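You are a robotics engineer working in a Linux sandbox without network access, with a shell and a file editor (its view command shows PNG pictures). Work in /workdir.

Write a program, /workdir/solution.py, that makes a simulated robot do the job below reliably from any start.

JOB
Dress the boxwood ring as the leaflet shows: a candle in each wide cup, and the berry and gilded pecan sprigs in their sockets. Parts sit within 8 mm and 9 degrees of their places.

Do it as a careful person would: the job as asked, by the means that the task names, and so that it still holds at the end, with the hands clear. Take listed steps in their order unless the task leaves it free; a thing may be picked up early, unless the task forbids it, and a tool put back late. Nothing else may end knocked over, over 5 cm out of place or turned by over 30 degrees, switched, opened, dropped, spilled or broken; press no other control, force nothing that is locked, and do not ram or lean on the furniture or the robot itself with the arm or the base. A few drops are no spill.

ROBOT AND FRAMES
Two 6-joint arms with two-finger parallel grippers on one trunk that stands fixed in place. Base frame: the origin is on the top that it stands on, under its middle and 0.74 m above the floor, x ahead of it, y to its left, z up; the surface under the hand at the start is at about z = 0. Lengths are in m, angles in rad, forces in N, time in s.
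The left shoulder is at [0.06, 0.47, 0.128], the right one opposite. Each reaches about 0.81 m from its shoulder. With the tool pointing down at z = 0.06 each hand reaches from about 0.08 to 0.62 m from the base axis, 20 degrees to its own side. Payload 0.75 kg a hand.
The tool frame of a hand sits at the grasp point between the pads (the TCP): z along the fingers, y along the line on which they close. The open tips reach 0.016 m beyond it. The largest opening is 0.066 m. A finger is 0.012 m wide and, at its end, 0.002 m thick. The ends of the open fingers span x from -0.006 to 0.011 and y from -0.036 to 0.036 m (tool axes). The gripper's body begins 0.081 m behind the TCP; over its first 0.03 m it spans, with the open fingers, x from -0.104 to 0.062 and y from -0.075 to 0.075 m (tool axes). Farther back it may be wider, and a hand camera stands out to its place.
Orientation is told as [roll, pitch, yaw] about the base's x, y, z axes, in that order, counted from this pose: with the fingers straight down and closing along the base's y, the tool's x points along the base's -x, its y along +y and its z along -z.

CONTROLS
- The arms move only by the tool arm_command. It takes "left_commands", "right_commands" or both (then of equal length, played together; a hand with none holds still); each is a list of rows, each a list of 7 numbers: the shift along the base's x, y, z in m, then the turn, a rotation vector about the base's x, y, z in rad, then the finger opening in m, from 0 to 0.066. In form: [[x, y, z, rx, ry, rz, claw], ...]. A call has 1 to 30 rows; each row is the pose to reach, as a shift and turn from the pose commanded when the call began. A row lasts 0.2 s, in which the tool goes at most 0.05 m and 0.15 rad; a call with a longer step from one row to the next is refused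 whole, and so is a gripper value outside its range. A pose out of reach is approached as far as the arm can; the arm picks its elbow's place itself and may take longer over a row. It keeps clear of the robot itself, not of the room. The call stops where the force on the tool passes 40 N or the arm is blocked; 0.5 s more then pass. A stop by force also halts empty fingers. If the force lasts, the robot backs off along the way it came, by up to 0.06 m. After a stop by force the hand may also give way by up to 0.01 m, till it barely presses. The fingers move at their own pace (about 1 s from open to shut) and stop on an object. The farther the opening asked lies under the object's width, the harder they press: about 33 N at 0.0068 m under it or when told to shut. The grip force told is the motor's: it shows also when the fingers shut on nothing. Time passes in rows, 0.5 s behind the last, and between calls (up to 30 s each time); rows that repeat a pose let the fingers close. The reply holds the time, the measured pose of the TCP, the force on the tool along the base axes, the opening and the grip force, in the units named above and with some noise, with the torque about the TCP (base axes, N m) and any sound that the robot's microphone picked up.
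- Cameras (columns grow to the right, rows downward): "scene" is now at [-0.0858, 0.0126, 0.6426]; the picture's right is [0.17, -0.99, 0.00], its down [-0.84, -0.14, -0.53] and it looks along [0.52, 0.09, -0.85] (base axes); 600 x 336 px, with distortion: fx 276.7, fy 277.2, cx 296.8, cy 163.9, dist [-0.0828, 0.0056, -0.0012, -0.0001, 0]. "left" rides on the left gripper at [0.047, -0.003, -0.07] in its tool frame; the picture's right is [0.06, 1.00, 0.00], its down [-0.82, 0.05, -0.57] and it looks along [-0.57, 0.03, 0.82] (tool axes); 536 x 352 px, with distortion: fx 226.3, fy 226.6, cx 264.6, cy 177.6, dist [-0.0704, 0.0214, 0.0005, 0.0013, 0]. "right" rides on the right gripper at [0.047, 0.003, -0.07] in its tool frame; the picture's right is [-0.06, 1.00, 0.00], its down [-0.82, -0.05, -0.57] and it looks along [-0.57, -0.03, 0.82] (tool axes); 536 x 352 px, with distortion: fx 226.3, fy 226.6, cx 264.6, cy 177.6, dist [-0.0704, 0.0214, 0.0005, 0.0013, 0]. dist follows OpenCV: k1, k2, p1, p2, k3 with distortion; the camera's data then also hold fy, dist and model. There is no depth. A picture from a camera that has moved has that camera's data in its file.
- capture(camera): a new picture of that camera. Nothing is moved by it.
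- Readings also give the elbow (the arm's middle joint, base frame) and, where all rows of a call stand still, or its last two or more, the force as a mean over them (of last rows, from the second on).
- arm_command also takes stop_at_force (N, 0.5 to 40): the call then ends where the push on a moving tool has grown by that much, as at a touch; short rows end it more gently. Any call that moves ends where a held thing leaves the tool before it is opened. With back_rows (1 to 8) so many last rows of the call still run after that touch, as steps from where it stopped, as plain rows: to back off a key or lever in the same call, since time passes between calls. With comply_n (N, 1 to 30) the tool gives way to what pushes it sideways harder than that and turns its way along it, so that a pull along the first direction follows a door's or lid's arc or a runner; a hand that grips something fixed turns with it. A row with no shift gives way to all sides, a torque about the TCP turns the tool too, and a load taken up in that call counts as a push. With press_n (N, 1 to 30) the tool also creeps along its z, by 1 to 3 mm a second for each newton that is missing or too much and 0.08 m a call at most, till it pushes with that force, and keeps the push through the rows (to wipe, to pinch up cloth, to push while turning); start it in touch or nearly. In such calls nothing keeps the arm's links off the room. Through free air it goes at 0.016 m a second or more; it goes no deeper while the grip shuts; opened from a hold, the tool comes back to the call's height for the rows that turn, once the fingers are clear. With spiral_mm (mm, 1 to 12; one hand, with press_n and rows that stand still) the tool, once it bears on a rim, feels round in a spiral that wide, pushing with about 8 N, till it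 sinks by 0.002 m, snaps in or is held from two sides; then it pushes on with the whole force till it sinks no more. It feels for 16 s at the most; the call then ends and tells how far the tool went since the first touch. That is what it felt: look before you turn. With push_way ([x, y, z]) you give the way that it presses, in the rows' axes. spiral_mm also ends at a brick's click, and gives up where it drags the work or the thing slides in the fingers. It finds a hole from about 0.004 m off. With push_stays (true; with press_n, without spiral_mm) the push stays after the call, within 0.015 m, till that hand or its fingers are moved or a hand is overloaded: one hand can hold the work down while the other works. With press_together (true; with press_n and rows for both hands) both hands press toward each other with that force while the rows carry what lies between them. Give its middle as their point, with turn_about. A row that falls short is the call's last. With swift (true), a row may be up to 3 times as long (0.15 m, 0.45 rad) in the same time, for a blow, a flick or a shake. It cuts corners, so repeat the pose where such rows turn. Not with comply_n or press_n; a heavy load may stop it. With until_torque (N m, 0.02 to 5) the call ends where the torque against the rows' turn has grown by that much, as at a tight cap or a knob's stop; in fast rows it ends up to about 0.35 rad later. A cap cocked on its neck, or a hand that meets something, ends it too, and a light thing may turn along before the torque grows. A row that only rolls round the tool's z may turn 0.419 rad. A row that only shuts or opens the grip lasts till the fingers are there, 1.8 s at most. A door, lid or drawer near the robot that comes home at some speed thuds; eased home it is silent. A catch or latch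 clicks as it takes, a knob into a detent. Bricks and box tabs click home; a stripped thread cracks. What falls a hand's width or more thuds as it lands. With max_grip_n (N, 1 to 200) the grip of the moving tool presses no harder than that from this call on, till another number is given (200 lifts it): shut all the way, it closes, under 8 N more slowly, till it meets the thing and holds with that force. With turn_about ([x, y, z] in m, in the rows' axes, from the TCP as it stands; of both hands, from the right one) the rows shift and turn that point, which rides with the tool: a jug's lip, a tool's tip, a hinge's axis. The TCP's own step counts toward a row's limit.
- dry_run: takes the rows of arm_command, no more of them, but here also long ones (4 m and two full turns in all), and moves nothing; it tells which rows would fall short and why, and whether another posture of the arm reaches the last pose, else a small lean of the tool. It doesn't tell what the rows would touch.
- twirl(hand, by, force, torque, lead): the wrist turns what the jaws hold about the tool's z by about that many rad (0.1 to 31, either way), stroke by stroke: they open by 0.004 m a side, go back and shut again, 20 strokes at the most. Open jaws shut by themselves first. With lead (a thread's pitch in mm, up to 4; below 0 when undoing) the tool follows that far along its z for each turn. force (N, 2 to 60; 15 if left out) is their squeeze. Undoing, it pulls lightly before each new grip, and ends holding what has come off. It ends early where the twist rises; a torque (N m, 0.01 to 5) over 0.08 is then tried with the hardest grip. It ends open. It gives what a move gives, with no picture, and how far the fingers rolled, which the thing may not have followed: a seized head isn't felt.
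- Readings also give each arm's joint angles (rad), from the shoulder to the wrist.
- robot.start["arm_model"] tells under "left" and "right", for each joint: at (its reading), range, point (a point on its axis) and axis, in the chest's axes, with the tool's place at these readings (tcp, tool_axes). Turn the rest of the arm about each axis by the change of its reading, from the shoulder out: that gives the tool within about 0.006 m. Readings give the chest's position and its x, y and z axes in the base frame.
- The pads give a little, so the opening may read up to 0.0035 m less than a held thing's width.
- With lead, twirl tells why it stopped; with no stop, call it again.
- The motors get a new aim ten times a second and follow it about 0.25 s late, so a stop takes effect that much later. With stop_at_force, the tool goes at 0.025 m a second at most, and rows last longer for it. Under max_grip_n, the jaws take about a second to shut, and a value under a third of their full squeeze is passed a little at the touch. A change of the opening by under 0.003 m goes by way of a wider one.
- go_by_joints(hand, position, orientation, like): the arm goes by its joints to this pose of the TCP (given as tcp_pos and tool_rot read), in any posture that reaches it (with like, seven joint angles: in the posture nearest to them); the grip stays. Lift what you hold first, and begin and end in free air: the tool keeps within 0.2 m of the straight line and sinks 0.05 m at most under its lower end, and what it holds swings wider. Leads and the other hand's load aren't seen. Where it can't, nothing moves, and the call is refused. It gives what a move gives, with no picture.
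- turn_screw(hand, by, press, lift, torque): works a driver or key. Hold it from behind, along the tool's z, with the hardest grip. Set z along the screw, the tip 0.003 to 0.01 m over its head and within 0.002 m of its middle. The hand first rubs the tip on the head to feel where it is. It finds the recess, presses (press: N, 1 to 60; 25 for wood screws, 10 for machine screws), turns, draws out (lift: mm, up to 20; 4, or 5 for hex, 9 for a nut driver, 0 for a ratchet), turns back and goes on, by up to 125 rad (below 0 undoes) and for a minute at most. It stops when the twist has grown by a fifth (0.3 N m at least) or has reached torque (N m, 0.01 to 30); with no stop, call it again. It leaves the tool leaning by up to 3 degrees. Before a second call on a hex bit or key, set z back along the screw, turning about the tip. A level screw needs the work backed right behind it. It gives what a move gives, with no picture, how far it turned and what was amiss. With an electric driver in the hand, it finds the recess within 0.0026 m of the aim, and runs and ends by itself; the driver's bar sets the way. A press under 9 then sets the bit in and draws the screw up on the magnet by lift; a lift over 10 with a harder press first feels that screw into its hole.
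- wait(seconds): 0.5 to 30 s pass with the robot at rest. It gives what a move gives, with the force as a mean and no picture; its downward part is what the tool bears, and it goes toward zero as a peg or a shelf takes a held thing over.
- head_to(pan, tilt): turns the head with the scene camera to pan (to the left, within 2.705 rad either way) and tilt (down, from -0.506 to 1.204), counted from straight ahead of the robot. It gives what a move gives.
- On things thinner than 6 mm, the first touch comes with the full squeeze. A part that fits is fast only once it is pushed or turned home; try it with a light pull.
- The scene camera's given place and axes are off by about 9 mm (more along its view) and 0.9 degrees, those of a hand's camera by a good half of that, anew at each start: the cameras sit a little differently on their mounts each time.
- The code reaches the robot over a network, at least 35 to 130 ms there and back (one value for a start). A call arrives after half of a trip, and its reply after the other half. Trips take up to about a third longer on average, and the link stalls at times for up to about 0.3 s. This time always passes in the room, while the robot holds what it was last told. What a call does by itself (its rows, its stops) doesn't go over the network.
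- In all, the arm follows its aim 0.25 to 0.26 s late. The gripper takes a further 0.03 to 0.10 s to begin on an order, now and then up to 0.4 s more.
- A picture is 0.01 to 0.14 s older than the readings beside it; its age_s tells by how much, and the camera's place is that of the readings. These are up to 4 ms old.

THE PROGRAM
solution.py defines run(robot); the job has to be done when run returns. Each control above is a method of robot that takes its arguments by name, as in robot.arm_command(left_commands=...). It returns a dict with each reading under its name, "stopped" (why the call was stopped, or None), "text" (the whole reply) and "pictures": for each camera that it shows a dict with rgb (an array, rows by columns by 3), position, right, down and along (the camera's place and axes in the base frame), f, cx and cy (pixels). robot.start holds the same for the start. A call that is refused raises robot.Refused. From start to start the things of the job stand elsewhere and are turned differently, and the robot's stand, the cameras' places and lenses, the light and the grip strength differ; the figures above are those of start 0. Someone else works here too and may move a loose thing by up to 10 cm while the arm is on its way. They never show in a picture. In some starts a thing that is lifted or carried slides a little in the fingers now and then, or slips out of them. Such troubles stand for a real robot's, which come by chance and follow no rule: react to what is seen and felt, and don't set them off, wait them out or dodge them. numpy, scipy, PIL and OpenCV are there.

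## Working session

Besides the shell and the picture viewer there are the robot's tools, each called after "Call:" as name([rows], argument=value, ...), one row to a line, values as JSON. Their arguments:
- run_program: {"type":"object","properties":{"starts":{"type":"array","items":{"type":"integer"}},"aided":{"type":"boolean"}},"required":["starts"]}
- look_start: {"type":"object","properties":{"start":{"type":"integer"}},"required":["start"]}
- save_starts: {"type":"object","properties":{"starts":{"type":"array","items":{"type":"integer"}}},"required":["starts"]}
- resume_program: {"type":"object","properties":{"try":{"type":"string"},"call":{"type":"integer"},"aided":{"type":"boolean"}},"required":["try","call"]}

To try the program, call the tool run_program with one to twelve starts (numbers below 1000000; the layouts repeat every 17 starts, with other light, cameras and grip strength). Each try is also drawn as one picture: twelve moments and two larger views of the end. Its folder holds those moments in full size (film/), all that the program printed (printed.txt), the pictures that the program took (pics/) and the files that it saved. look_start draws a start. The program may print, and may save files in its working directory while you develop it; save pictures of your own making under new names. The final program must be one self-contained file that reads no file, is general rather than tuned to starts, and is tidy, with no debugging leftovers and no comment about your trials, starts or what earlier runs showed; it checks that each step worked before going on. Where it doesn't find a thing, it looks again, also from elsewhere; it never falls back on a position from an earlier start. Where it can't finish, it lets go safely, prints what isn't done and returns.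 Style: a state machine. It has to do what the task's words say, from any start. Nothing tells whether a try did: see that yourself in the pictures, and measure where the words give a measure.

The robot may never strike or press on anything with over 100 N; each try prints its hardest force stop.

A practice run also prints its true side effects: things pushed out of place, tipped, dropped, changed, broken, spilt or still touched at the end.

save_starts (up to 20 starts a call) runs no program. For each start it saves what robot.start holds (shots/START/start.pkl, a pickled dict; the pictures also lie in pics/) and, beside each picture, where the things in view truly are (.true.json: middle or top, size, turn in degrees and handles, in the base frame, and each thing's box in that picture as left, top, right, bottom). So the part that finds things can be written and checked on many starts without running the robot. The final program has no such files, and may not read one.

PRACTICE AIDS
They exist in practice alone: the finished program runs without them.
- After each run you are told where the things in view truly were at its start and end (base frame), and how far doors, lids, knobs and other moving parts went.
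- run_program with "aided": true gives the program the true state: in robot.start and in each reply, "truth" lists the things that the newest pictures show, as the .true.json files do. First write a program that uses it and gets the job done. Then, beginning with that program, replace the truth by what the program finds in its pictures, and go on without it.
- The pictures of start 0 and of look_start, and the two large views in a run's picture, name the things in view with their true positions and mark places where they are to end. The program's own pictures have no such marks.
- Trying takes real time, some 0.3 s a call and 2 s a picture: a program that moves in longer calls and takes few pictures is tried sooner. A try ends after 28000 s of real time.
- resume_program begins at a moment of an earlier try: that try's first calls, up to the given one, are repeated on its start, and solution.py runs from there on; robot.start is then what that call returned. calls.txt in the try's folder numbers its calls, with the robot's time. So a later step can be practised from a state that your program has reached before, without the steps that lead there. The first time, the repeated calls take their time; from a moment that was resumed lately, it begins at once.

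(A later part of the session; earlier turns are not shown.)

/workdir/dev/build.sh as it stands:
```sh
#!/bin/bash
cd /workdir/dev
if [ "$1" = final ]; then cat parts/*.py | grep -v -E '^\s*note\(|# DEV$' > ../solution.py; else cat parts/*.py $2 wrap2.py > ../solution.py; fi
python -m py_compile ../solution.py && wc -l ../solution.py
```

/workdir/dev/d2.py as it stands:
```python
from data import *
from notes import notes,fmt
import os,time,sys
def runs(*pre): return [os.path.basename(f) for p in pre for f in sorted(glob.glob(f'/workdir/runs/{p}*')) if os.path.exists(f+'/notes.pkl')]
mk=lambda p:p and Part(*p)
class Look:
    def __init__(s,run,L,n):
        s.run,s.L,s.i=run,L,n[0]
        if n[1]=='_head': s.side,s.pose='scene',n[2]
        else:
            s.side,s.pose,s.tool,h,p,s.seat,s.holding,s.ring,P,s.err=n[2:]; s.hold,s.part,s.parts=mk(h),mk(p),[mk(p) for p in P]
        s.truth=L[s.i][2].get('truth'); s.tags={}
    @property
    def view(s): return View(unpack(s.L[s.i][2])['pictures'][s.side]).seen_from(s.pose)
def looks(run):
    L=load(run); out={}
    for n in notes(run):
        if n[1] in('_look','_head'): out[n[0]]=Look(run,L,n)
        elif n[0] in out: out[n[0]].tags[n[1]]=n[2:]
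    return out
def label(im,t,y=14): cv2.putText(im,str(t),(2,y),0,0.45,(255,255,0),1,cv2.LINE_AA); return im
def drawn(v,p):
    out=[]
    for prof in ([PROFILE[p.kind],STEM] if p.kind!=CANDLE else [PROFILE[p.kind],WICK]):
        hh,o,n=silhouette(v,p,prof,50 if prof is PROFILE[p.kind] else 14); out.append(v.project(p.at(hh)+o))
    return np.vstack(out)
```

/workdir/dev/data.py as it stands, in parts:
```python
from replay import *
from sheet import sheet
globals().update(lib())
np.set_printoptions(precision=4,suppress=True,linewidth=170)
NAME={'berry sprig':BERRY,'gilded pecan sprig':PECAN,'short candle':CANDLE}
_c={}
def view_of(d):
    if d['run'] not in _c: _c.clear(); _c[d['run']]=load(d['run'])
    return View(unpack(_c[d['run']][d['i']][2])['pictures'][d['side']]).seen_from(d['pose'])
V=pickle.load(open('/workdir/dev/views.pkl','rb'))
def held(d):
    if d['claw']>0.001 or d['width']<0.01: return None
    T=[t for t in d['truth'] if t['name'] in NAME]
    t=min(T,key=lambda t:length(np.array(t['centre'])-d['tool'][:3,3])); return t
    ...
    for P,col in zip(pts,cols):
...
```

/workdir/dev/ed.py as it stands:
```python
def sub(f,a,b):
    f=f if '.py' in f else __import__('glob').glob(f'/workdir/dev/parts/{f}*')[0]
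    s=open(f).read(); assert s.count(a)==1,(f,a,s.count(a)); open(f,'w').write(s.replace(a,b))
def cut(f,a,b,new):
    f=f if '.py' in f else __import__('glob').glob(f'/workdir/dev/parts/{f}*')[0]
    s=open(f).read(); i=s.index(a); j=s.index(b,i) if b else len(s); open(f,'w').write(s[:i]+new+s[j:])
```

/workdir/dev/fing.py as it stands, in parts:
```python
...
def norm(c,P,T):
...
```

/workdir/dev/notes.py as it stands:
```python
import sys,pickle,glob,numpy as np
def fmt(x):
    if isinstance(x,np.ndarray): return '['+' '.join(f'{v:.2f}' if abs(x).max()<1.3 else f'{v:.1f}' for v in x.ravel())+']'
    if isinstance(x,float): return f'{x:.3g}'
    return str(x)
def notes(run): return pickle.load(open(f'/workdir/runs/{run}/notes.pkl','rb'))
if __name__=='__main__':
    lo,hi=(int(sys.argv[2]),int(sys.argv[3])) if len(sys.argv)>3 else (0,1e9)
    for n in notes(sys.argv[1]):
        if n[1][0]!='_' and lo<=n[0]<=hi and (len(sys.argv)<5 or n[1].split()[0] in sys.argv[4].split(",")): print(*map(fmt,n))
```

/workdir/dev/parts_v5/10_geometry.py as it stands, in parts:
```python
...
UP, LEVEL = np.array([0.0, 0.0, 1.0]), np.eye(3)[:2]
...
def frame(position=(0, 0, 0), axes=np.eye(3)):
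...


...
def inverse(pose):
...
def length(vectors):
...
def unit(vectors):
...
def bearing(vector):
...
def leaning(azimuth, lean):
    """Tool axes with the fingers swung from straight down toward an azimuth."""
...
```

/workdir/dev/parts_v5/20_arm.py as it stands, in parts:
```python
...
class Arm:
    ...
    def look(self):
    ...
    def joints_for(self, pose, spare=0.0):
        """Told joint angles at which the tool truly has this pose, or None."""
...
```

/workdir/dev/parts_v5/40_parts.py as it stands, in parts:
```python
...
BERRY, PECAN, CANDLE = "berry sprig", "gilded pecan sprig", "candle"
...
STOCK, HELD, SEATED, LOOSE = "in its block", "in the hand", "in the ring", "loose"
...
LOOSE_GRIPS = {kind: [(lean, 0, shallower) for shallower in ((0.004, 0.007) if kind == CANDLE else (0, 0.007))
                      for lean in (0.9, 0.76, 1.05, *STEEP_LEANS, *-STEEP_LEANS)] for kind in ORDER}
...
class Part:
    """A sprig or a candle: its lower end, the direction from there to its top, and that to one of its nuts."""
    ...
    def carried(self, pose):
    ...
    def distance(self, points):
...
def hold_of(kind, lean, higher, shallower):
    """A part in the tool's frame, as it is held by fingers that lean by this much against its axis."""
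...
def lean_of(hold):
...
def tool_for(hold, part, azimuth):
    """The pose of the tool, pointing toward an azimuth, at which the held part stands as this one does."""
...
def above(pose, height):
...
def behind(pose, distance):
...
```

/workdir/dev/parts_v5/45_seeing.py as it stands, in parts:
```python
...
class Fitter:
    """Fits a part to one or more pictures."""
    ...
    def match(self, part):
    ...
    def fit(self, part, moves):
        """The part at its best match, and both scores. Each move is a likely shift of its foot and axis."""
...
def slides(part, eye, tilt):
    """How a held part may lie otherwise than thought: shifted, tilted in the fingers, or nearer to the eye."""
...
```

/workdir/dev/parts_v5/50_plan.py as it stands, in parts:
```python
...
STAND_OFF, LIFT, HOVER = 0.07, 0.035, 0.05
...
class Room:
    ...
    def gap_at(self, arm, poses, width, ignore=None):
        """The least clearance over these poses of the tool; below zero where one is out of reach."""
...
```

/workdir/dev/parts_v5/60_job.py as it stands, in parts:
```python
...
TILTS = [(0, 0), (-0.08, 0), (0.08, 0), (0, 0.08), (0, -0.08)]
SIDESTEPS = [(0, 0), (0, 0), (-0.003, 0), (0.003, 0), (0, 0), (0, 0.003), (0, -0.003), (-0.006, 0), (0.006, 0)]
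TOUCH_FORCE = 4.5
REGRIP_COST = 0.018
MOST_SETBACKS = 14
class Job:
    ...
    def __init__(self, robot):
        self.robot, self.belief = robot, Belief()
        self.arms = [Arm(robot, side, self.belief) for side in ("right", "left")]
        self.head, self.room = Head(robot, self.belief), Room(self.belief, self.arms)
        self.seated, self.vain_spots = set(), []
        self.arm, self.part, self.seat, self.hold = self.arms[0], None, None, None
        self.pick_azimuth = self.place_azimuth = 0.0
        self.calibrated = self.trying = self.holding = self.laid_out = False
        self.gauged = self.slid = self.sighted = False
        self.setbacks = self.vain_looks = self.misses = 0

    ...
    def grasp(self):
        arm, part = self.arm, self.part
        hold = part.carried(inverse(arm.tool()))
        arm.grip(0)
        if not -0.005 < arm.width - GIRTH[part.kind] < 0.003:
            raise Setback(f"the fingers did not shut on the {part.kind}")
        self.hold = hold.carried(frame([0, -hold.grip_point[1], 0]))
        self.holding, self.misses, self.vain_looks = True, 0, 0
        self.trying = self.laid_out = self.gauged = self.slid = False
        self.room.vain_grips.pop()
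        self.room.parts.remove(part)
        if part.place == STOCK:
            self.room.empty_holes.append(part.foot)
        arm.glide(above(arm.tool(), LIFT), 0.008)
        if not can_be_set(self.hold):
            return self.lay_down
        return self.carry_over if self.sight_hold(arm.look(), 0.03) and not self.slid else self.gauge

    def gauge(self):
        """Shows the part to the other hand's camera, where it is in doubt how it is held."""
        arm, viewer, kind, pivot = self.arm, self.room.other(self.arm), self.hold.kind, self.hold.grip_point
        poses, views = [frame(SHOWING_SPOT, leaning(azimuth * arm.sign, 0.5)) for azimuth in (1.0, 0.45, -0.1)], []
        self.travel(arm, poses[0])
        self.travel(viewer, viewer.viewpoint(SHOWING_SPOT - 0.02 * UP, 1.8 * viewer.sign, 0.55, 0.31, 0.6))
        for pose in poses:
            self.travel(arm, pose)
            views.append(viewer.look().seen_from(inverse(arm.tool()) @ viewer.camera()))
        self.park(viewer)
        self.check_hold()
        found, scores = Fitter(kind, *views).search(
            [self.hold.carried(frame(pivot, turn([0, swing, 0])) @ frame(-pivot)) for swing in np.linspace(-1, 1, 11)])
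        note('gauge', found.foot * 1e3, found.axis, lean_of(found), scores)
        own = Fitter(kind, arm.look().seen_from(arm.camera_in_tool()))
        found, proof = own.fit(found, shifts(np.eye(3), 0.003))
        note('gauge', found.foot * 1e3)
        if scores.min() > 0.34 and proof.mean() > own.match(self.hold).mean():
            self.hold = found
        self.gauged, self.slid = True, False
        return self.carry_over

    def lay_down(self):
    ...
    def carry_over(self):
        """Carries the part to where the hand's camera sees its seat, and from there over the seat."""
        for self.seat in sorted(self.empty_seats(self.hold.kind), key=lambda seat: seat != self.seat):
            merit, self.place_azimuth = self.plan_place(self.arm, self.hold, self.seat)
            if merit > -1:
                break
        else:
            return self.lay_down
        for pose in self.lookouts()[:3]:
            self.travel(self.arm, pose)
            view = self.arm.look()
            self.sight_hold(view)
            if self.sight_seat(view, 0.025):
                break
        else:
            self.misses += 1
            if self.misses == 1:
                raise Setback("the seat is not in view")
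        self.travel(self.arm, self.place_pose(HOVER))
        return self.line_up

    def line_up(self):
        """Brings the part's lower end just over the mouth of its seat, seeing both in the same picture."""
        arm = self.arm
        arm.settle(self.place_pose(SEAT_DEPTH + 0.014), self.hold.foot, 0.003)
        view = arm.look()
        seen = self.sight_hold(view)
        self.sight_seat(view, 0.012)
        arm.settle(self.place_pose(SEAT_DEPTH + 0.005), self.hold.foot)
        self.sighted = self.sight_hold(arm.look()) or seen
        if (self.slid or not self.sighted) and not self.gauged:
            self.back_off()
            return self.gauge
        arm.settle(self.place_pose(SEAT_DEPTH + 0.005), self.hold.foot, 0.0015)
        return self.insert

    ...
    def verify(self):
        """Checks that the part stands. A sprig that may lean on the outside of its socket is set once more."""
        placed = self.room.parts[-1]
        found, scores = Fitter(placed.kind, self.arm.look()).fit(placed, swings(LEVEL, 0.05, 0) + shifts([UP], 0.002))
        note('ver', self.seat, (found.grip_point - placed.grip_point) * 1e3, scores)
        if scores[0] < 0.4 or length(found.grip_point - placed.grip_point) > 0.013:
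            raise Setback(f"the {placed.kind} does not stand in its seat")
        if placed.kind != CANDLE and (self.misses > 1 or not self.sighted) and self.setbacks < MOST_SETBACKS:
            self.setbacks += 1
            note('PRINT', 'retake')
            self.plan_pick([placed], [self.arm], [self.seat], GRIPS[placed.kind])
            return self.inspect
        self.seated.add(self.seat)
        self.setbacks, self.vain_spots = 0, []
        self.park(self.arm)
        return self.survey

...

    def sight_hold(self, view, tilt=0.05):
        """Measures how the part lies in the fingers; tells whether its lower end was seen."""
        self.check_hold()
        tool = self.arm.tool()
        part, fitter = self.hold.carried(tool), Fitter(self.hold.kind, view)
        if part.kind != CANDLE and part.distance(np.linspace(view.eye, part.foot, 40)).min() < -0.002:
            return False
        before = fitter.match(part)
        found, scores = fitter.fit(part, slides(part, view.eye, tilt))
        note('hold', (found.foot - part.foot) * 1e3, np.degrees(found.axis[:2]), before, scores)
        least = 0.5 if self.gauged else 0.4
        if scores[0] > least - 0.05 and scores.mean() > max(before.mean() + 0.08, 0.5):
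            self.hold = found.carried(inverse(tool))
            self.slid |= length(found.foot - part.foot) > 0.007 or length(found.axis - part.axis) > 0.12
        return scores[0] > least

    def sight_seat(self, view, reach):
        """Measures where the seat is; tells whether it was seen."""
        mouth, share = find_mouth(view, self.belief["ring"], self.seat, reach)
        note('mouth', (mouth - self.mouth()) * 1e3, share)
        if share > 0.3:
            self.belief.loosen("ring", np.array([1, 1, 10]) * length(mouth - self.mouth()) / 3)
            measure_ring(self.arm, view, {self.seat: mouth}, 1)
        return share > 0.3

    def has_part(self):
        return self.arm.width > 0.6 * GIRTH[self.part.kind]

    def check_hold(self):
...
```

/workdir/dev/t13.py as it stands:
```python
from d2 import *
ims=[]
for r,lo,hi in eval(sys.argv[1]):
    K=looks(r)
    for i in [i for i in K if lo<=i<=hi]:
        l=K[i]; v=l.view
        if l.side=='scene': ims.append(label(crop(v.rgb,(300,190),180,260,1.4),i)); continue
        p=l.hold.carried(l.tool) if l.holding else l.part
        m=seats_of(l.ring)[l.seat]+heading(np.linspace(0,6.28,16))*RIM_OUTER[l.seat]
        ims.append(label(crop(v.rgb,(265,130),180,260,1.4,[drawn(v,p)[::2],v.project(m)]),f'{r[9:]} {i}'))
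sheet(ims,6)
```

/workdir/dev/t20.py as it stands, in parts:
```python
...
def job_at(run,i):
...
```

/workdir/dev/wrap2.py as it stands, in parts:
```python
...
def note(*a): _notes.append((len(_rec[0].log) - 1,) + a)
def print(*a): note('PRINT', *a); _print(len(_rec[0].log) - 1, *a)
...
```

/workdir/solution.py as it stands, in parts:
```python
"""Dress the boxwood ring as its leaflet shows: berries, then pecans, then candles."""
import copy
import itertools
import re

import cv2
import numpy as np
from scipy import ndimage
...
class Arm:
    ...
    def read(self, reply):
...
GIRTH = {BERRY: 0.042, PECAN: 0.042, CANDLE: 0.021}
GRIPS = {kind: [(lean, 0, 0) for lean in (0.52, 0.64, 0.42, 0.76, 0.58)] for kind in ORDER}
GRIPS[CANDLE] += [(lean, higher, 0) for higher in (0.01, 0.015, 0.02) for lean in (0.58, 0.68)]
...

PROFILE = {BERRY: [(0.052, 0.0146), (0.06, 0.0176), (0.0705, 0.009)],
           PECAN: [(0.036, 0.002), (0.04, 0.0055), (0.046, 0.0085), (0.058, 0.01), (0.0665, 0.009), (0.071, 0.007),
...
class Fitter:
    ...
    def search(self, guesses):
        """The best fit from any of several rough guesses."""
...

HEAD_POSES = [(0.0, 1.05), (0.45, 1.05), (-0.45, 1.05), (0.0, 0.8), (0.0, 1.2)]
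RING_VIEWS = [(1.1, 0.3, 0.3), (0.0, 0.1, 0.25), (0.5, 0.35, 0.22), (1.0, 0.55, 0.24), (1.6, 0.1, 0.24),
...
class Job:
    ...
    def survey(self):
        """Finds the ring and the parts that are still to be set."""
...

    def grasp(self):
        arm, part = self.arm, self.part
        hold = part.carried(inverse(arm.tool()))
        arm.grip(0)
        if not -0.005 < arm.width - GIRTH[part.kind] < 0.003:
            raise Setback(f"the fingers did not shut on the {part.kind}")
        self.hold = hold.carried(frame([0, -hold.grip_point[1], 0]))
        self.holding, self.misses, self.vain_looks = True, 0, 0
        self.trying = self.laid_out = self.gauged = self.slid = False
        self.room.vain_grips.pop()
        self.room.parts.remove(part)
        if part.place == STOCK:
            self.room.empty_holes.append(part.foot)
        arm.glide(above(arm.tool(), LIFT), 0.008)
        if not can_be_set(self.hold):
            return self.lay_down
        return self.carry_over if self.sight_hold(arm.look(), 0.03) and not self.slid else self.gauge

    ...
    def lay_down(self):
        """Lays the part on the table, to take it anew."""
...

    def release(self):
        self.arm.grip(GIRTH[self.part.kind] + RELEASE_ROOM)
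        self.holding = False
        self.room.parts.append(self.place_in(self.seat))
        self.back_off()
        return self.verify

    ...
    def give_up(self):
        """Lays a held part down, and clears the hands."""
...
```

```bash
cd /workdir/dev; python - <<'E'
from ed import *
cut('60',"    def sight_hold(self","    def sight_seat",'''    def sight_hold(self, view, tilt=0.05):
        """Measures how the part lies in the fingers. The hold stays sure while its lower end shows where it should."""
        self.check_hold()
        tool = self.arm.tool()
        part, fitter = self.hold.carried(tool), Fitter(self.hold.kind, view)
        if part.kind != CANDLE and part.distance(np.linspace(view.eye, part.foot, 40)).min() < -0.002:
            return
        before, least = fitter.match(part), 0.5 if self.gauged else 0.4
        found, scores = fitter.fit(part, slides(part, view.eye, tilt))
        note('hold', (found.foot - part.foot) * 1e3, np.degrees(found.axis[:2]), before, scores)
        if scores[0] > least - 0.05 and scores.mean() > max(before.mean() + 0.08, 0.5):
            self.hold = found.carried(inverse(tool))
            self.slid |= length(found.foot - part.foot) > 0.007 or length(found.axis - part.axis) > 0.12
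        self.sure = scores[0] > least or (self.sure and before[0] > 0.15)

''')
sub('60',"""        return self.carry_over if self.sight_hold(arm.look(), 0.03) and not self.slid else self.gauge""",
"""        self.sight_hold(arm.look(), 0.03)
        return self.gauge if self.needs_gauging() else self.carry_over""")
sub('60',"self.trying = self.laid_out = self.gauged = self.slid = False","self.trying = self.laid_out = self.gauged = self.slid = self.sure = False")
sub('60',"self.gauged = self.slid = self.sighted = False","self.gauged = self.slid = self.sure = False")
sub('60',"        seen = self.sight_hold(view)\n","        self.sight_hold(view)\n")
sub('60',"""        self.sighted = self.sight_hold(arm.look()) or seen
        if (self.slid or not self.sighted) and not self.gauged:""","""        self.sight_hold(arm.look())
        if self.needs_gauging():""")
sub('60',"""        self.gauged, self.slid = True, False
""","""        self.gauged, self.slid = True, False
        self.sure = scores.min() > 0.45 and length(found.foot - self.hold.foot) < 0.005
""")
sub('60',"""        if placed.kind != CANDLE and (self.misses > 1 or not self.sighted) and self.setbacks < MOST_SETBACKS:
            self.setbacks += 1
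""","""        if placed.kind != CANDLE and (self.misses > 1 or not self.sure) and self.seat not in self.set_twice:
            self.set_twice.add(self.seat)
""")
sub('60',"self.seated, self.vain_spots = set(), []","self.seated, self.set_twice, self.vain_spots = set(), set(), []")
sub('60',"""    def has_part(self):""","""    def needs_gauging(self):
        return (self.slid or not self.sure) and not self.gauged

    def has_part(self):""")
E
grep -n sighted parts/*; ./build.sh dev; python notes.py 028_start3009 84 120 plan,hold,mouth,ins,ver,PRINT | cut -c1-100;  python notes.py 028_start3009 400 430 hold,mouth,ins,ver,PRINT | cut -c1-100; python t13.py "[('028_start3009',94,104),('028_start3003',159,169)]"; tail -3 /workdir/runs/028_start3009/calls.txt | cut -c1-200
```

```text
1682 ../solution.py
89 hold [1.5 -2.5 0.1] [-1.7 2.6] [-0.12 0.83] [0.56 0.85]
91 hold [0.04 0.68 -0.63] [0.17 0.03] [0.44 0.83] [0.46 0.84]
91 mouth [0.20 -0.50 0.00] 0.77784145
94 hold [-0.09 0.40 -0.61] [0.21 0.26] [0.68 0.82] [0.72 0.83]
94 mouth [-0.10 -0.80 0.00] 0.8079948
97 hold [-0.21 0.89 -0.62] [0.48 -0.45] [0.44 0.82] [0.56 0.83]
98 ins 0.011 [0.7 3.6 8.0] [-0.4 -1.0 8.7] (0, 0) 0
101 hold [-0.7 -2.4 0.1] [1.1 2.1] [0.28 0.82] [0.58 0.83]
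101 mouth [-0.10 -0.80 0.00] 0.83423597
104 hold [0.07 0.21 0.05] [-0.22 -0.35] [0.55 0.82] [0.56 0.82]
105 ins 0.011 [-0.4 4.8 8.3] [-0.8 -0.7 9.4] (0, 0) 0
108 hold [-0.5 -2.4 -1.2] [0.3 2.0] [0.29 0.78] [0.58 0.80]
108 mouth [-0.10 -0.10 0.00] 0.70872474
113 hold [-0.02 -0.04 0.00] [0.19 0.18] [0.55 0.80] [0.55 0.80]
114 ins 0.011 [0.4 1.6 0.8] [0.6 2.9 3.0] (0, 0) 0
115 ins 0.005 [0.4 1.5 0.4] [-0.5 3.2 1.7] (0, 0) 0
116 ins -0.001 [0.4 1.6 1.1] [-0.1 1.4 4.0] (0, 0) 0
119 ver 4 [-1.13 -1.23 -0.36] [0.90 0.90]
119 PRINT retake
120 plan right 4 31.8 0.52 57 [77.3]
405 hold [-1.4 0.7 0.4] [0.34 0.08] [0.42 0.42] [0.68 0.77]
407 hold [0.13 0.26 0.04] [-0.04 -0.13] [0.72 0.81] [0.77 0.87]
407 mouth [-0.5 1.6 0.0] 0.8300834
410 hold [0.14 0.29 -0.08] [-0.23 -0.53] [0.69 0.79] [0.74 0.85]
410 mouth [0.60 -0.80 0.00] 0.32072914
412 hold [0.08 0.25 -0.13] [0.23 -0.54] [0.74 0.83] [0.79 0.89]
413 ins 0.011 [0.7 -1.6 4.0] [-0.6 0.3 7.7] (0, 0) 0
415 hold [-0.18 1.03 0.03] [-0.17 -0.47] [0.56 0.65] [0.74 0.83]
415 mouth [-0.80 -0.10 0.00] 0.30941343
417 hold [-0.09 0.07 -0.02] [0.17 0.20] [0.78 0.87] [0.78 0.87]
418 ins 0.011 [0.9 -2.2 4.4] [0.3 0.9 6.6] (0, 0) 0
421 hold [-0.39 0.93 -0.18] [0.65 -0.73] [0.59 0.68] [0.72 0.82]
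421 mouth [-0.10 -0.10 0.00] 0.2821519
424 hold [0.05 -0.10 0.11] [-0.02 -0.26] [0.73 0.82] [0.73 0.84]
425 ins 0.011 [0.6 -1.7 1.7] [0.6 -3.0 3.1] (0, 0) 0
426 ins 0.005 [0.9 -1.9 2.3] [0.2 -2.3 3.3] (0, 0) 0
427 ins -0.001 [0.4 -2.2 1.1] [2.1 -1.6 2.7] (0, 0) 0
430 ver 3 [0.8 -1.5 -2.9] [0.68 0.72]
432 563.4 s go_by_joints
433 564.4 s head_to
434 564.5 s capture
```

View /workdir/v/a.png

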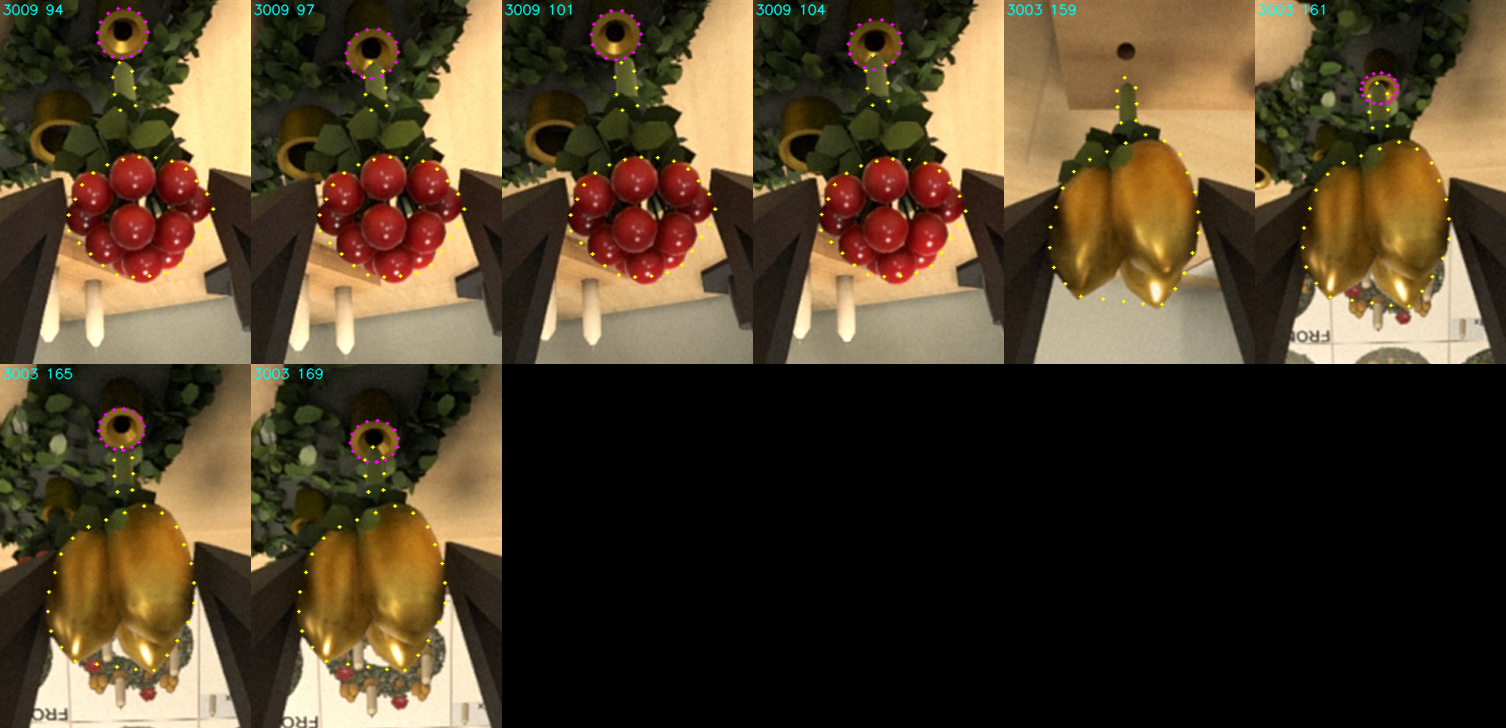

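```bash
cd /workdir/dev; cat > t45.py <<'E'
from d2 import *
S={k:[] for k in 'bgc'}
for r in runs(*sys.argv[1:]):
    N=notes(r); pend=None; m=0
    for n in N:
        if n[1]=='_look' and n[8]:
            t=n[4]; f=unit(t[:3,2]*[1,1,0]); R=np.array([f,np.cross(UP,f),UP]); kind=n[5][0][0]
        if n[1]=='plan': m=0
        if n[1]=='hold' and pend is not None:
            print(r[:3],r[9:],*pend,'turned',(R@n[2]).round(1)[:2]); pend=None
        if n[1]=='ins' and n[2]==0.011:
            if n[3][2]>3.7:
                if n[4][2]>5: pend=(n[0],kind,m,(R@n[3]).round(1))
                m+=1
            elif m==0: a=R@n[3]
        if n[1]=='ins' and n[2]==-0.001 and m==0 and n[5]==(0,0): S[kind].append([*a,*(R@n[3])])
for k in S: print(k,len(S[k]),np.mean(S[k],0).round(1),np.std(S[k],0).round(1))
E
python t45.py 017 018 019 027 028
```

```text
018 16 376 c 0 [ 1.  -0.8  4.5] turned [-0.1  0.8]
019 2063 138 b 0 [ 5.7 -0.4  5.7] turned [-3.4 -0.2]
019 2063 323 c 0 [ 1.4 -0.2  4.6] turned [-0.7 -0.3]
019 2067 497 c 0 [7.8 0.9 8.4] turned [-2.8 -0.4]
019 2084 69 b 0 [ 4.7 -0.3  7. ] turned [-3.   0.4]
027 3002 455 c 0 [1.7 0.  5.6] turned [-2.   0.2]
027 3002 463 c 1 [2.5 0.5 5.8] turned [-2.7 -0.2]
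027 3002 602 c 0 [ 0.7 -0.6  4.2] turned [ 0.1 -0. ]
027 3012 126 b 0 [ 3.1 -1.   5.6] turned [-6.  -0.9]
027 3012 253 b 2 [3.7 0.2 8.1] turned [-2.3  0.2]
027 3012 439 b 0 [3.8 3.  5.1] turned [-5.5 -0.1]
027 3013 98 b 0 [4.1 2.  7.3] turned [-1.7  0.3]
028 3006 265 c 0 [ 1.7 -0.7  4.8] turned [-1.7  0.6]
028 3009 98 b 0 [ 3.6 -0.2  8. ] turned [-2.5  0.5]
028 3009 105 b 1 [4.7 1.1 8.3] turned [-2.5  0.1]
028 3009 413 c 0 [1.8 0.1 4. ] turned [-1.   0.2]
028 3009 418 c 1 [ 2.4 -0.   4.4] turned [-1. -0.]
b 123 [ 0.1  0.  -0.3  0.5 -0.1  1.3] [0.7 0.6 1.2 0.7 0.6 1.2]
g 127 [-0.1 -0.  -0.4  0.4  0.   1.3] [0.6 0.5 1.3 0.8 0.4 0.9]
c 105 [ 0.  -0.  -0.4  0.3 -0.1  0.5] [0.6 0.5 0.7 0.6 0.5 0.5]
```

```bash
cd /workdir/dev; python - <<'E'
from ed import *
cut('60',"SIDESTEPS =","TOUCH_FORCE","""# The first aim lies a little short: a part slides in along its seat's near wall, but wedges on the far one.
SIDESTEPS = 1e-3 * np.array([(-1.2, 0), (-3, 0), (-1.2, 0), (2, 0), (-1.2, 0), (-1, 3), (-1, -3), (-6, 0), (5, 0)])
""")
E
./build.sh dev faults.py
```

```text
1725 ../solution.py
```

Call:
run_program(starts=[9,12,16,2,5], aided=true)

```text
start 9: the program ran to its end; ended at 1331 s after 793 calls; force stops 0; side effects: none; picture: runs/029_start9/film.png
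truly, at the start (base frame, m): boxwood ring middle [0.21, -0.009, 0.023], turned -96.0 degrees; berry sprig middle [0.288, -0.232, 0.046], turned -86.0 degrees; berry sprig middle [0.293, -0.305, 0.046], turned -86.0 degrees; berry sprig middle [0.298, -0.379, 0.046], turned -86.0 degrees; gilded pecan sprig middle [0.361, -0.226, 0.046], turned -86.0 degrees; gilded pecan sprig middle [0.367, -0.3, 0.046], turned -86.0 degrees; gilded pecan sprig middle [0.372, -0.374, 0.046], turned -86.0 degrees; short candle middle [0.336, 0.327, 0.055], turned -71.0 degrees; short candle middle [0.358, 0.263, 0.055], turned -71.0 degrees; short candle middle [0.38, 0.199, 0.055], turned -71.0 degrees; candle ring leaflet middle [0.575, 0.061, 0.133], turned -90.0 degrees; candle block middle [0.358, 0.263, 0.013], turned -71.0 degrees; sprig block middle [0.33, -0.303, 0.013], turned -86.0 degrees
truly, at the end (base frame, m): boxwood ring middle [0.211, -0.006, 0.023], turned -96.0 degrees; berry sprig middle [0.214, -0.09, 0.064], turned -112.0 degrees; berry sprig middle [0.132, 0.032, 0.064], turned -38.0 degrees; berry sprig middle [0.279, 0.04, 0.064], turned -38.0 degrees; gilded pecan sprig middle [0.268, -0.066, 0.064], turned 41.0 degrees; gilded pecan sprig middle [0.233, 0.074, 0.064], turned 12.0 degrees; gilded pecan sprig middle [0.13, -0.025, 0.064], turned 109.0 degrees; short candle middle [0.296, -0.015, 0.073], turned -76.0 degrees; short candle middle [0.177, 0.072, 0.073], turned -86.0 degrees; short candle middle [0.161, -0.074, 0.073], turned -55.0 degrees; sprig block middle [0.329, -0.303, 0.013], turned -86.0 degrees; candle block middle [0.357, 0.264, 0.013], turned -71.0 degrees
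125 carry_over: the berry sprig has slipped out
141 inspect: the berry sprig is not where it was
205 verify: the berry sprig does not stand in its seat
294 verify: the berry sprig does not stand in its seat
320 approach: the fingers do not get round the berry sprig
357 lay_down: the berry sprig had to be laid down
366 inspect: the berry sprig is not where it was
441 carry_over: the gilded pecan sprig has slipped out
591 inspect: the gilded pecan sprig is not where it was
631 lay_down: the gilded pecan sprig had to be laid down
640 inspect: the gilded pecan sprig is not where it was

start 12: the program ran to its end; ended at 794 s after 526 calls; force stops 0; side effects: none; picture: runs/029_start12/film.png
truly, at the start (base frame, m): boxwood ring middle [0.209, -0.008, 0.023], turned -77.0 degrees; berry sprig middle [0.322, -0.21, 0.046], turned -92.0 degrees; berry sprig middle [0.32, -0.284, 0.046], turned -92.0 degrees; berry sprig middle [0.317, -0.358, 0.046], turned -92.0 degrees; gilded pecan sprig middle [0.396, -0.212, 0.046], turned -92.0 degrees; gilded pecan sprig middle [0.394, -0.286, 0.046], turned -92.0 degrees; gilded pecan sprig middle [0.391, -0.36, 0.046], turned -92.0 degrees; short candle middle [0.236, 0.349, 0.055], turned -66.0 degrees; short candle middle [0.264, 0.287, 0.055], turned -66.0 degrees; short candle middle [0.292, 0.225, 0.055], turned -66.0 degrees; sprig block middle [0.357, -0.285, 0.013], turned -92.0 degrees; candle ring leaflet middle [0.559, 0.105, 0.133], turned -87.0 degrees; candle block middle [0.264, 0.287, 0.013], turned -66.0 degrees
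truly, at the end (base frame, m): boxwood ring middle [0.209, -0.008, 0.023], turned -77.0 degrees; berry sprig middle [0.24, -0.089, 0.064], turned -55.0 degrees; berry sprig middle [0.125, 0.003, 0.064], turned -46.0 degrees; berry sprig middle [0.26, 0.059, 0.064], turned -45.0 degrees; gilded pecan sprig middle [0.137, -0.052, 0.064], turned -47.0 degrees; gilded pecan sprig middle [0.284, -0.047, 0.064], turned -82.0 degrees; gilded pecan sprig middle [0.206, 0.078, 0.064], turned -90.0 degrees; short candle middle [0.292, 0.011, 0.073], turned -15.0 degrees; short candle middle [0.151, 0.054, 0.073], turned -38.0 degrees; short candle middle [0.184, -0.09, 0.073], turned -58.0 degrees; sprig block middle [0.357, -0.285, 0.013], turned -92.0 degrees; candle block middle [0.264, 0.287, 0.013], turned -66.0 degrees; candle ring leaflet middle [0.559, 0.105, 0.133], turned -87.0 degrees
163 carry_over: the berry sprig has slipped out
208 lay_down: the berry sprig had to be laid down
330 carry_over: the gilded pecan sprig has slipped out
340 inspect: the gilded pecan sprig is not where it was

start 16: the program ran to its end; ended at 1718 s after 717 calls; force stops 0; side effects: none; picture: runs/029_start16/film.png
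truly, at the start (base frame, m): boxwood ring middle [0.249, 0.01, 0.023], turned -88.0 degrees; berry sprig middle [0.123, -0.17, 0.046], turned -105.0 degrees; berry sprig middle [0.104, -0.242, 0.046], turned -105.0 degrees; berry sprig middle [0.085, -0.313, 0.046], turned -105.0 degrees; gilded pecan sprig middle [0.195, -0.189, 0.046], turned -105.0 degrees; gilded pecan sprig middle [0.176, -0.261, 0.046], turned -105.0 degrees; gilded pecan sprig middle [0.156, -0.332, 0.046], turned -105.0 degrees; short candle middle [0.292, 0.359, 0.055], turned -121.0 degrees; short candle middle [0.257, 0.301, 0.055], turned -121.0 degrees; short candle middle [0.222, 0.243, 0.055], turned -121.0 degrees; candle ring leaflet middle [0.527, -0.068, 0.133], turned -80.0 degrees; candle block middle [0.257, 0.301, 0.013], turned -121.0 degrees; sprig block middle [0.14, -0.251, 0.013], turned -105.0 degrees
truly, at the end (base frame, m): boxwood ring middle [0.249, 0.01, 0.023], turned -88.0 degrees; berry sprig middle [0.312, 0.068, 0.064], turned -47.0 degrees; berry sprig middle [0.17, 0.035, 0.064], turned -85.0 degrees; berry sprig middle [0.269, -0.074, 0.064], turned -34.0 degrees; gilded pecan sprig middle [0.264, 0.095, 0.064], turned -163.0 degrees; gilded pecan sprig middle [0.313, -0.043, 0.064], turned -99.0 degrees; gilded pecan sprig middle [0.17, -0.023, 0.064], turned -162.0 degrees; short candle middle [0.085, 0.296, 0.011], turned -148.0 degrees; short candle middle [0.334, 0.013, 0.073], turned -76.0 degrees; short candle middle [0.205, 0.083, 0.073], turned -73.0 degrees; candle block middle [0.255, 0.301, 0.013], turned -121.0 degrees; sprig block middle [0.14, -0.251, 0.013], turned -105.0 degrees; candle ring leaflet middle [0.527, -0.068, 0.133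], turned -80.0 degrees
92 verify: the berry sprig does not stand in its seat
339 carry_over: the gilded pecan sprig has slipped out
386 lay_down: the gilded pecan sprig had to be laid down
475 carry_over: the candle has slipped out
486 locate: the candle is out of reach
515 approach: the fingers do not get round the candle
571 locate: the candle is out of reach
618 locate: the candle is out of reach
626 choose: no candle that can be taken is in view
632 choose: no candle that can be taken is in view
638 choose: no candle that can be taken is in view
647 locate: the candle is out of reach
655 choose: no candle that can be taken is in view
661 choose: no candle that can be taken is in view
667 choose: no candle that can be taken is in view
676 locate: the candle is out of reach
684 choose: no candle that can be taken is in view
690 choose: no candle that can be taken is in view
696 choose: no candle that can be taken is in view
705 locate: the candle is out of reach
713 choose: no candle that can be taken is in view
717 Not done: 1 of 3 seats lack their candle.

start 2: the program ran to its end; ended at 630 s after 431 calls; force stops 0; side effects: none; picture: runs/029_start2/film.png
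truly, at the start (base frame, m): boxwood ring middle [0.306, 0.026, 0.023], turned -95.0 degrees; berry sprig middle [0.209, -0.183, 0.046], turned -106.0 degrees; berry sprig middle [0.189, -0.254, 0.046], turned -106.0 degrees; berry sprig middle [0.168, -0.325, 0.046], turned -106.0 degrees; gilded pecan sprig middle [0.28, -0.203, 0.046], turned -106.0 degrees; gilded pecan sprig middle [0.26, -0.274, 0.046], turned -106.0 degrees; gilded pecan sprig middle [0.239, -0.346, 0.046], turned -106.0 degrees; short candle middle [0.251, 0.366, 0.055], turned -86.0 degrees; short candle middle [0.255, 0.298, 0.055], turned -86.0 degrees; short candle middle [0.26, 0.23, 0.055], turned -86.0 degrees; candle ring leaflet middle [0.589, -0.024, 0.133], turned -88.0 degrees; sprig block middle [0.224, -0.264, 0.013], turned -106.0 degrees; candle block middle [0.255, 0.298, 0.013], turned -86.0 degrees
truly, at the end (base frame, m): boxwood ring middle [0.306, 0.026, 0.023], turned -95.0 degrees; berry sprig middle [0.376, 0.076, 0.064], turned -101.0 degrees; berry sprig middle [0.314, -0.058, 0.064], turned -92.0 degrees; berry sprig middle [0.23, 0.064, 0.064], turned -22.0 degrees; gilded pecan sprig middle [0.222, 0.006, 0.064], turned -86.0 degrees; gilded pecan sprig middle [0.33, 0.109, 0.064], turned -133.0 degrees; gilded pecan sprig middle [0.369, -0.035, 0.064], turned 167.0 degrees; short candle middle [0.391, 0.019, 0.073], turned -78.0 degrees; short candle middle [0.27, 0.103, 0.073], turned -56.0 degrees; short candle middle [0.258, -0.044, 0.073], turned -8.0 degrees; candle block middle [0.254, 0.299, 0.013], turned -86.0 degrees; sprig block middle [0.223, -0.265, 0.013], turned -106.0 degrees; cracker bridge middle [0.145, -0.69, 0.012], turned -84.0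 degrees
59 carry_over: the berry sprig has slipped out
268 carry_over: the gilded pecan sprig has slipped out

start 5: the program ran to its end; ended at 567 s after 272 calls; force stops 0; side effects: none; picture: runs/029_start5/film.png
truly, at the start (base frame, m): boxwood ring middle [0.282, 0.012, 0.023], turned -87.0 degrees; berry sprig middle [0.181, -0.224, 0.046], turned -68.0 degrees; berry sprig middle [0.209, -0.292, 0.046], turned -68.0 degrees; berry sprig middle [0.237, -0.361, 0.046], turned -68.0 degrees; gilded pecan sprig middle [0.249, -0.196, 0.046], turned -68.0 degrees; gilded pecan sprig middle [0.277, -0.264, 0.046], turned -68.0 degrees; gilded pecan sprig middle [0.305, -0.332, 0.046], turned -68.0 degrees; short candle middle [0.234, 0.338, 0.055], turned -113.0 degrees; short candle middle [0.208, 0.275, 0.055], turned -113.0 degrees; short candle middle [0.181, 0.213, 0.055], turned -113.0 degrees; candle ring leaflet middle [0.528, -0.059, 0.133], turned -88.0 degrees; sprig block middle [0.243, -0.278, 0.013], turned -68.0 degrees; candle block middle [0.208, 0.275, 0.013], turned -113.0 degrees
truly, at the end (base frame, m): boxwood ring middle [0.282, 0.012, 0.023], turned -87.0 degrees; berry sprig middle [0.414, -0.216, 0.019], turned -172.0 degrees; berry sprig middle [0.343, 0.069, 0.064], turned -96.0 degrees; berry sprig middle [0.2, 0.038, 0.064], turned -82.0 degrees; gilded pecan sprig middle [0.249, -0.196, 0.046], turned -68.0 degrees; gilded pecan sprig middle [0.277, -0.264, 0.046], turned -67.0 degrees; gilded pecan sprig middle [0.305, -0.333, 0.046], turned -67.0 degrees; short candle middle [0.234, 0.338, 0.055], turned -113.0 degrees; short candle middle [0.208, 0.275, 0.055], turned -113.0 degrees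; short candle middle [0.181, 0.213, 0.055], turned -113.0 degrees; sprig block middle [0.243, -0.278, 0.013], turned -67.0 degrees; candle block middle [0.208, 0.275, 0.013], turned -113.0 degrees; candle ring leaflet middle [0.528, -0.059, 0.133], turned -88.0 degrees
60 carry_over: the berry sprig has slipped out
75 locate: there is no free way to take a berry sprig
126 locate: there is no free way to take a berry sprig
172 locate: there is no free way to take a berry sprig
178 choose: no berry sprig that can be taken is in view
184 choose: no berry sprig that can be taken is in view
190 choose: no berry sprig that can be taken is in view
202 locate: there is no free way to take a berry sprig
208 choose: no berry sprig that can be taken is in view
214 choose: no berry sprig that can be taken is in view
220 choose: no berry sprig that can be taken is in view
232 locate: there is no free way to take a berry sprig
238 choose: no berry sprig that can be taken is in view
244 choose: no berry sprig that can be taken is in view
250 choose: no berry sprig that can be taken is in view
262 locate: there is no free way to take a berry sprig
268 choose: no berry sprig that can be taken is in view
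272 Not done: 1 of 3 seats lack their berry sprig.
272 Not done: 3 of 3 seats lack their gilded pecan sprig.
272 Not done: 3 of 3 seats lack their candle.
```

```bash
cd /workdir/dev; ./build.sh dev >/dev/null; python res.py 029 | cut -c1-40; python notes.py 029_start5 60 130 locate | cut -c1-120; cat > t46.py <<'E'
from t20 import *
for run,i in (('029_start5',75),('026_start6',77)):
    j,L=job_at(run,i); n=[n for n in notes(run) if n[1]=='locate' and n[0]<=i][-1]
    part=Part(BERRY,n[2]/1e3,LOOSE,n[3]); j.room.parts=[p for p in j.room.parts if p.place!=LOOSE]+[part]
    print(run,fmt(n[2]),fmt(n[3]),fmt(n[4]),'leaflet',fmt(j.room.leaflet[:3,3]))
    for a in j.arms: a.q=a.joints_for(frame([0.37, -0.44 * a.sign, 0.25], leaning(0, 0.2)))
    for a in j.arms:
      for lean,h,s in LOOSE_GRIPS[BERRY][:13]:
        hold=hold_of(BERRY,lean,h,s); out=bearing(part.axis*lean_of(hold)); o=[]
        for c in np.linspace(-0.6,0.6,7):
            pose=tool_for(hold,part,out+c)
            o.append(int(1e3*j.room.gap_at(a,[behind(pose,STAND_OFF),behind(pose,0.02),pose,above(pose,LIFT)],0.056,part)))
        if max(o)>-1000: print(a.side,round(lean,2),o,fmt(tool_for(hold,part,out)[:3,2]))
E
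python t46.py
```

```text
029_start12 527 [3.5 6. ] ins 30 [(114, 
029_start16 718 [147.3   6. ] ins 28 [(9
029_start2 432 [3. 6.] ins 27 [(59, 'car
029_start5 273 [296.1   4. ] ins 6 [(60,
029_start9 794 [3. 6.] ins 37 [(125, 'ca
74 locate [407.0 -248.2 14.8] [0.06 0.99 0.09] [0.57 0.60] [0.14 0.14]
87 locate [173.9 -286.3 11.5] [0.51 -0.04 0.86] [0.23 0.86] [0.79 0.79]
125 locate [406.4 -248.3 15.4] [0.07 1.00 0.07] [0.58 0.59] [0.14 0.14]
029_start5 [407.0 -248.2 14.8] [0.06 0.99 0.09] [0.57 0.60] leaflet [0.44 -0.04 0.00]
right 0.9 [-6, -9, -23, -37, -1000, -1000, -1000] [-0.03 -0.55 -0.83]
right 0.76 [-20, -22, -29, -42, -1000, -1000, -1000] [-0.04 -0.66 -0.75]
right 1.05 [-6, -9, -17, -33, -48, -1000, -1000] [-0.03 -0.42 -0.91]
right 1.3 [-6, -9, -11, -27, -45, -68, -1000] [-0.01 -0.18 -0.98]
right 1.55 [-6, -8, -10, -22, -42, -66, -97] [0.00 0.07 -1.00]
right 1.8 [-7, -9, -10, -20, -40, -61, -78] [0.02 0.31 -0.95]
right 2.05 [-1000, -9, -11, -22, -39, -57, -63] [0.03 0.54 -0.84]
right 2.3 [-10, -13, -15, -23, -38, -46, -53] [0.04 0.73 -0.68]
right -1.3 [-1000, -9, -13, -31, -47, -68, -1000] [-0.01 -0.18 -0.98]
right -1.55 [-1000, -8, -10, -24, -44, -67, -103] [0.00 0.07 -1.00]
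right -1.8 [-1000, -9, -10, -20, -40, -63, -86] [0.02 0.31 -0.95]
right -2.05 [-1000, -9, -11, -22, -39, -60, -77] [0.03 0.54 -0.84]
right -2.3 [-10, -15, -15, -21, -37, -58, -59] [0.04 0.73 -0.68]
left 0.76 [-20, -1000, -1000, -1000, -1000, -1000, -1000] [-0.04 -0.66 -0.75]
026_start6 [443.9 -76.9 16.8] [-0.15 -0.99 0.07] [0.55 0.77] leaflet [0.47 -0.02 0.00]
right 0.9 [-92, -72, -53, -41, -27, -1000, -1000] [0.09 0.56 -0.82]
right 0.76 [-87, -70, -53, -40, -32, -21, -18] [0.10 0.67 -0.74]
right 1.05 [-96, -74, -52, -38, -23, -21, -1000] [0.07 0.43 -0.90]
right 1.3 [-115, -77, -53, -34, -22, -21, -1000] [0.03 0.20 -0.98]
right 1.55 [-1000, -80, -56, -35, -22, -20, -1000] [-0.01 -0.04 -1.00]
right 1.8 [-1000, -1000, -1000, -42, -23, -21, -1000] [-0.04 -0.29 -0.96]
right 2.05 [-1000, -1000, -1000, -1000, -1000, -21, -1000] [-0.08 -0.51 -0.85]
right -1.3 [-103, -76, -52, -35, -22, -21, -18] [0.03 0.20 -0.98]
right -1.55 [-1000, -1000, -54, -34, -22, -20, -17] [-0.01 -0.04 -1.00]
right -1.8 [-1000, -1000, -1000, -39, -22, -21, -18] [-0.04 -0.29 -0.96]
right -2.05 [-1000, -1000, -1000, -1000, -1000, -21, -18] [-0.08 -0.51 -0.85]
left 1.8 [-1000, -1000, -1000, -1000, -1000, -1000, -18] [-0.04 -0.29 -0.96]
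left 2.05 [-1000, -1000, -1000, -1000, -1000, -21, -18] [-0.08 -0.51 -0.85]
left 2.3 [-1000, -1000, -1000, -1000, -47, -35, -20] [-0.11 -0.71 -0.70]
left -1.8 [-1000, -1000, -1000, -1000, -1000, -1000, -18] [-0.04 -0.29 -0.96]
left -2.05 [-1000, -1000, -1000, -1000, -1000, -21, -18] [-0.08 -0.51 -0.85]
left -2.3 [-1000, -1000, -1000, -1000, -38, -26, -22] [-0.11 -0.71 -0.70]
```

```bash
cd /workdir/dev; ./build.sh final; python - <<'E'
import ast,re,collections
s=open('/workdir/solution.py').read(); L=s.split('\n')
for i,l in enumerate(L,1):
    if len(l)>120: print('long',i,len(l),l.strip()[:70])
    if l!=l.rstrip(): print('trail',i)
    if re.search(r'note\(|DEV|truth|pickle|open\(|FAULT|start \d',l): print('sus',i,l)
    if l.startswith('# ---') and (L[i-2] or L[i-3]): print('blank',i,l[-25:],repr(L[i-3][:20]),repr(L[i-2][:20]))
    if re.match(r'(def|class) ',l) and (L[i-2] or (L[i-3] and not L[i-3].startswith('# ---'))): print('gap',i,l)
print('triple', [s[:m.start()].count('\n') for m in re.finditer(r'\n{4,}',s)])
t=ast.parse(s); loads=collections.Counter()
for n in ast.walk(t):
    if isinstance(n,ast.Name) and isinstance(n.ctx,ast.Load): loads[n.id]+=1
    if isinstance(n,ast.Attribute) and isinstance(n.ctx,ast.Load): loads[n.attr]+=1
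for n in ast.walk(t):
    nm=n.name if isinstance(n,(ast.FunctionDef,ast.ClassDef)) else n.id if isinstance(n,ast.Name) else n.attr if isinstance(n,ast.Attribute) else (n.asname or n.name) if isinstance(n,ast.alias) else None
    if nm and not loads[nm] and not nm.startswith('_'): print('unused',nm,n.lineno)
for f in ast.walk(t):
    if isinstance(f,ast.FunctionDef):
        ld={n.id for n in ast.walk(f) if isinstance(n,ast.Name) and isinstance(n.ctx,ast.Load)}
        for nm in {n.id for n in ast.walk(f) if isinstance(n,ast.Name) and isinstance(n.ctx,ast.Store)}|{a.arg for a in f.args.args}:
            if nm not in ld and nm not in('_','self'): print('local',f.name,nm)
print([l.strip() for l in L if '#' in l and '----' not in l]); print([l.strip()[:90] for l in L if 'options' in l])
E
```

```text
1625 ../solution.py
blank 11 ---------------- geometry 'from scipy.spatial.t' ''
blank 417  the fingers and the ring '            self.pla' ''
blank 579 --------------- the parts '    return measure_r' ''
blank 842 -- the view from the head '            + shifts' ''
blank 962 ----------- keeping clear '    return loose if ' ''
triple [1142]
["# The first aim lies a little short: a part slides in along its seat's near wall, but wedges on the far one."]
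['def play_rows(self, aims, **options):', 'reply = self.robot.arm_command(**self.rows_for(batch), **options)', 'def follow(self, path, stride=0.04, **options):', 'self.play_rows(aims[1:], **options)', 'def glide(self, pose, stride=0.015, **options):', 'return self.follow([q for q in path if q is not None], stride, **options)']
```

```bash
cd /workdir/dev; python - <<'E'
from ed import *
import glob
f='parts/20_arm.py'; s=open(f).read().replace(', **options',''); open(f,'w').write(s)
sub('10','''"""Dress the boxwood ring as its leaflet shows: berries, then pecans, then candles."""''','''"""Dress the boxwood ring as its leaflet shows: berries, then pecans, then candles.

The class Job, at the end, is the state machine. After prepare, survey and calibrate, each part goes through
    choose, inspect (or locate), approach, grasp, carry_over, line_up, insert, release, verify, survey.
A part that lies badly in the fingers goes through gauge or lay_down. A step that fails leads to recover and a new
survey; too many failures with no part set in between lead to give_up.
"""''')
sub('40',"GRIPS = {kind: [(lean, 0, 0)","# A grip: the fingers' lean against the part's axis, and how much higher and shallower than usual they take it.\nGRIPS = {kind: [(lean, 0, 0)")
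sub('45',"PROFILE = {BERRY","# Outlines, as pairs of the height over the part's lower end and the radius there.\nPROFILE = {BERRY")
sub('60',"HEAD_POSES =","# Pan and tilt of the head; azimuth, lean and distance of a hand over the ring; azimuth and lean over a loose part.\nHEAD_POSES =")
sub('60',"    def grasp(self):\n",'    def grasp(self):\n        """Shuts the fingers, checks their opening, lifts the part and looks how it is held."""\n')
sub('60',"    def release(self):\n",'    def release(self):\n        """Lets the part go and draws the fingers back."""\n')
fs=sorted(glob.glob('parts/*.py'))
for f in fs:
    s=open(f).read().strip('\n')+'\n'+('' if f==fs[-1] else '\n\n'); open(f,'w').write(s)
E
./build.sh final; awk 'length>120' ../solution.py; grep -c "note(" ../solution.py; rm -rf parts_v6; cp -r parts parts_v6; cp ../solution.py final_v6.py
cat > seats.py <<'E'
import sys,numpy as np
for line in sys.stdin:
    t=line.split()
    if not t: continue
    v=np.array(t[1:],float); c=v[:2]; yaw=np.radians(v[2]+90); P=v[3:].reshape(9,2)
    a=yaw+np.radians(40)*np.arange(9); S=c+85*np.c_[np.cos(a),np.sin(a)]
    D=np.linalg.norm(P[:,None]-S,axis=2); s=D.argmin(1)
    print(t[0],'right seats' if list(s%3)==[1]*3+[2]*3+[0]*3 and len(set(s))==9 else 'WRONG', 'worst mm',D.min(1).max().round(1))
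E
python -c "
import random; random.seed(5); L=list(range(17)); random.shuffle(L)
print([(lambda b:b-b%17+l)(random.randrange(10000,990000)) for l in L],L)"
```

```text
1639 ../solution.py
0
[920632, 268551, 409245, 580165, 116927, 611822, 271444, 23752, 776703, 237252, 437987, 303052, 200919, 970868, 919593, 812917, 418361] [14, 2, 4, 6, 1, 9, 5, 3, 7, 0, 16, 10, 13, 15, 12, 11, 8]
```

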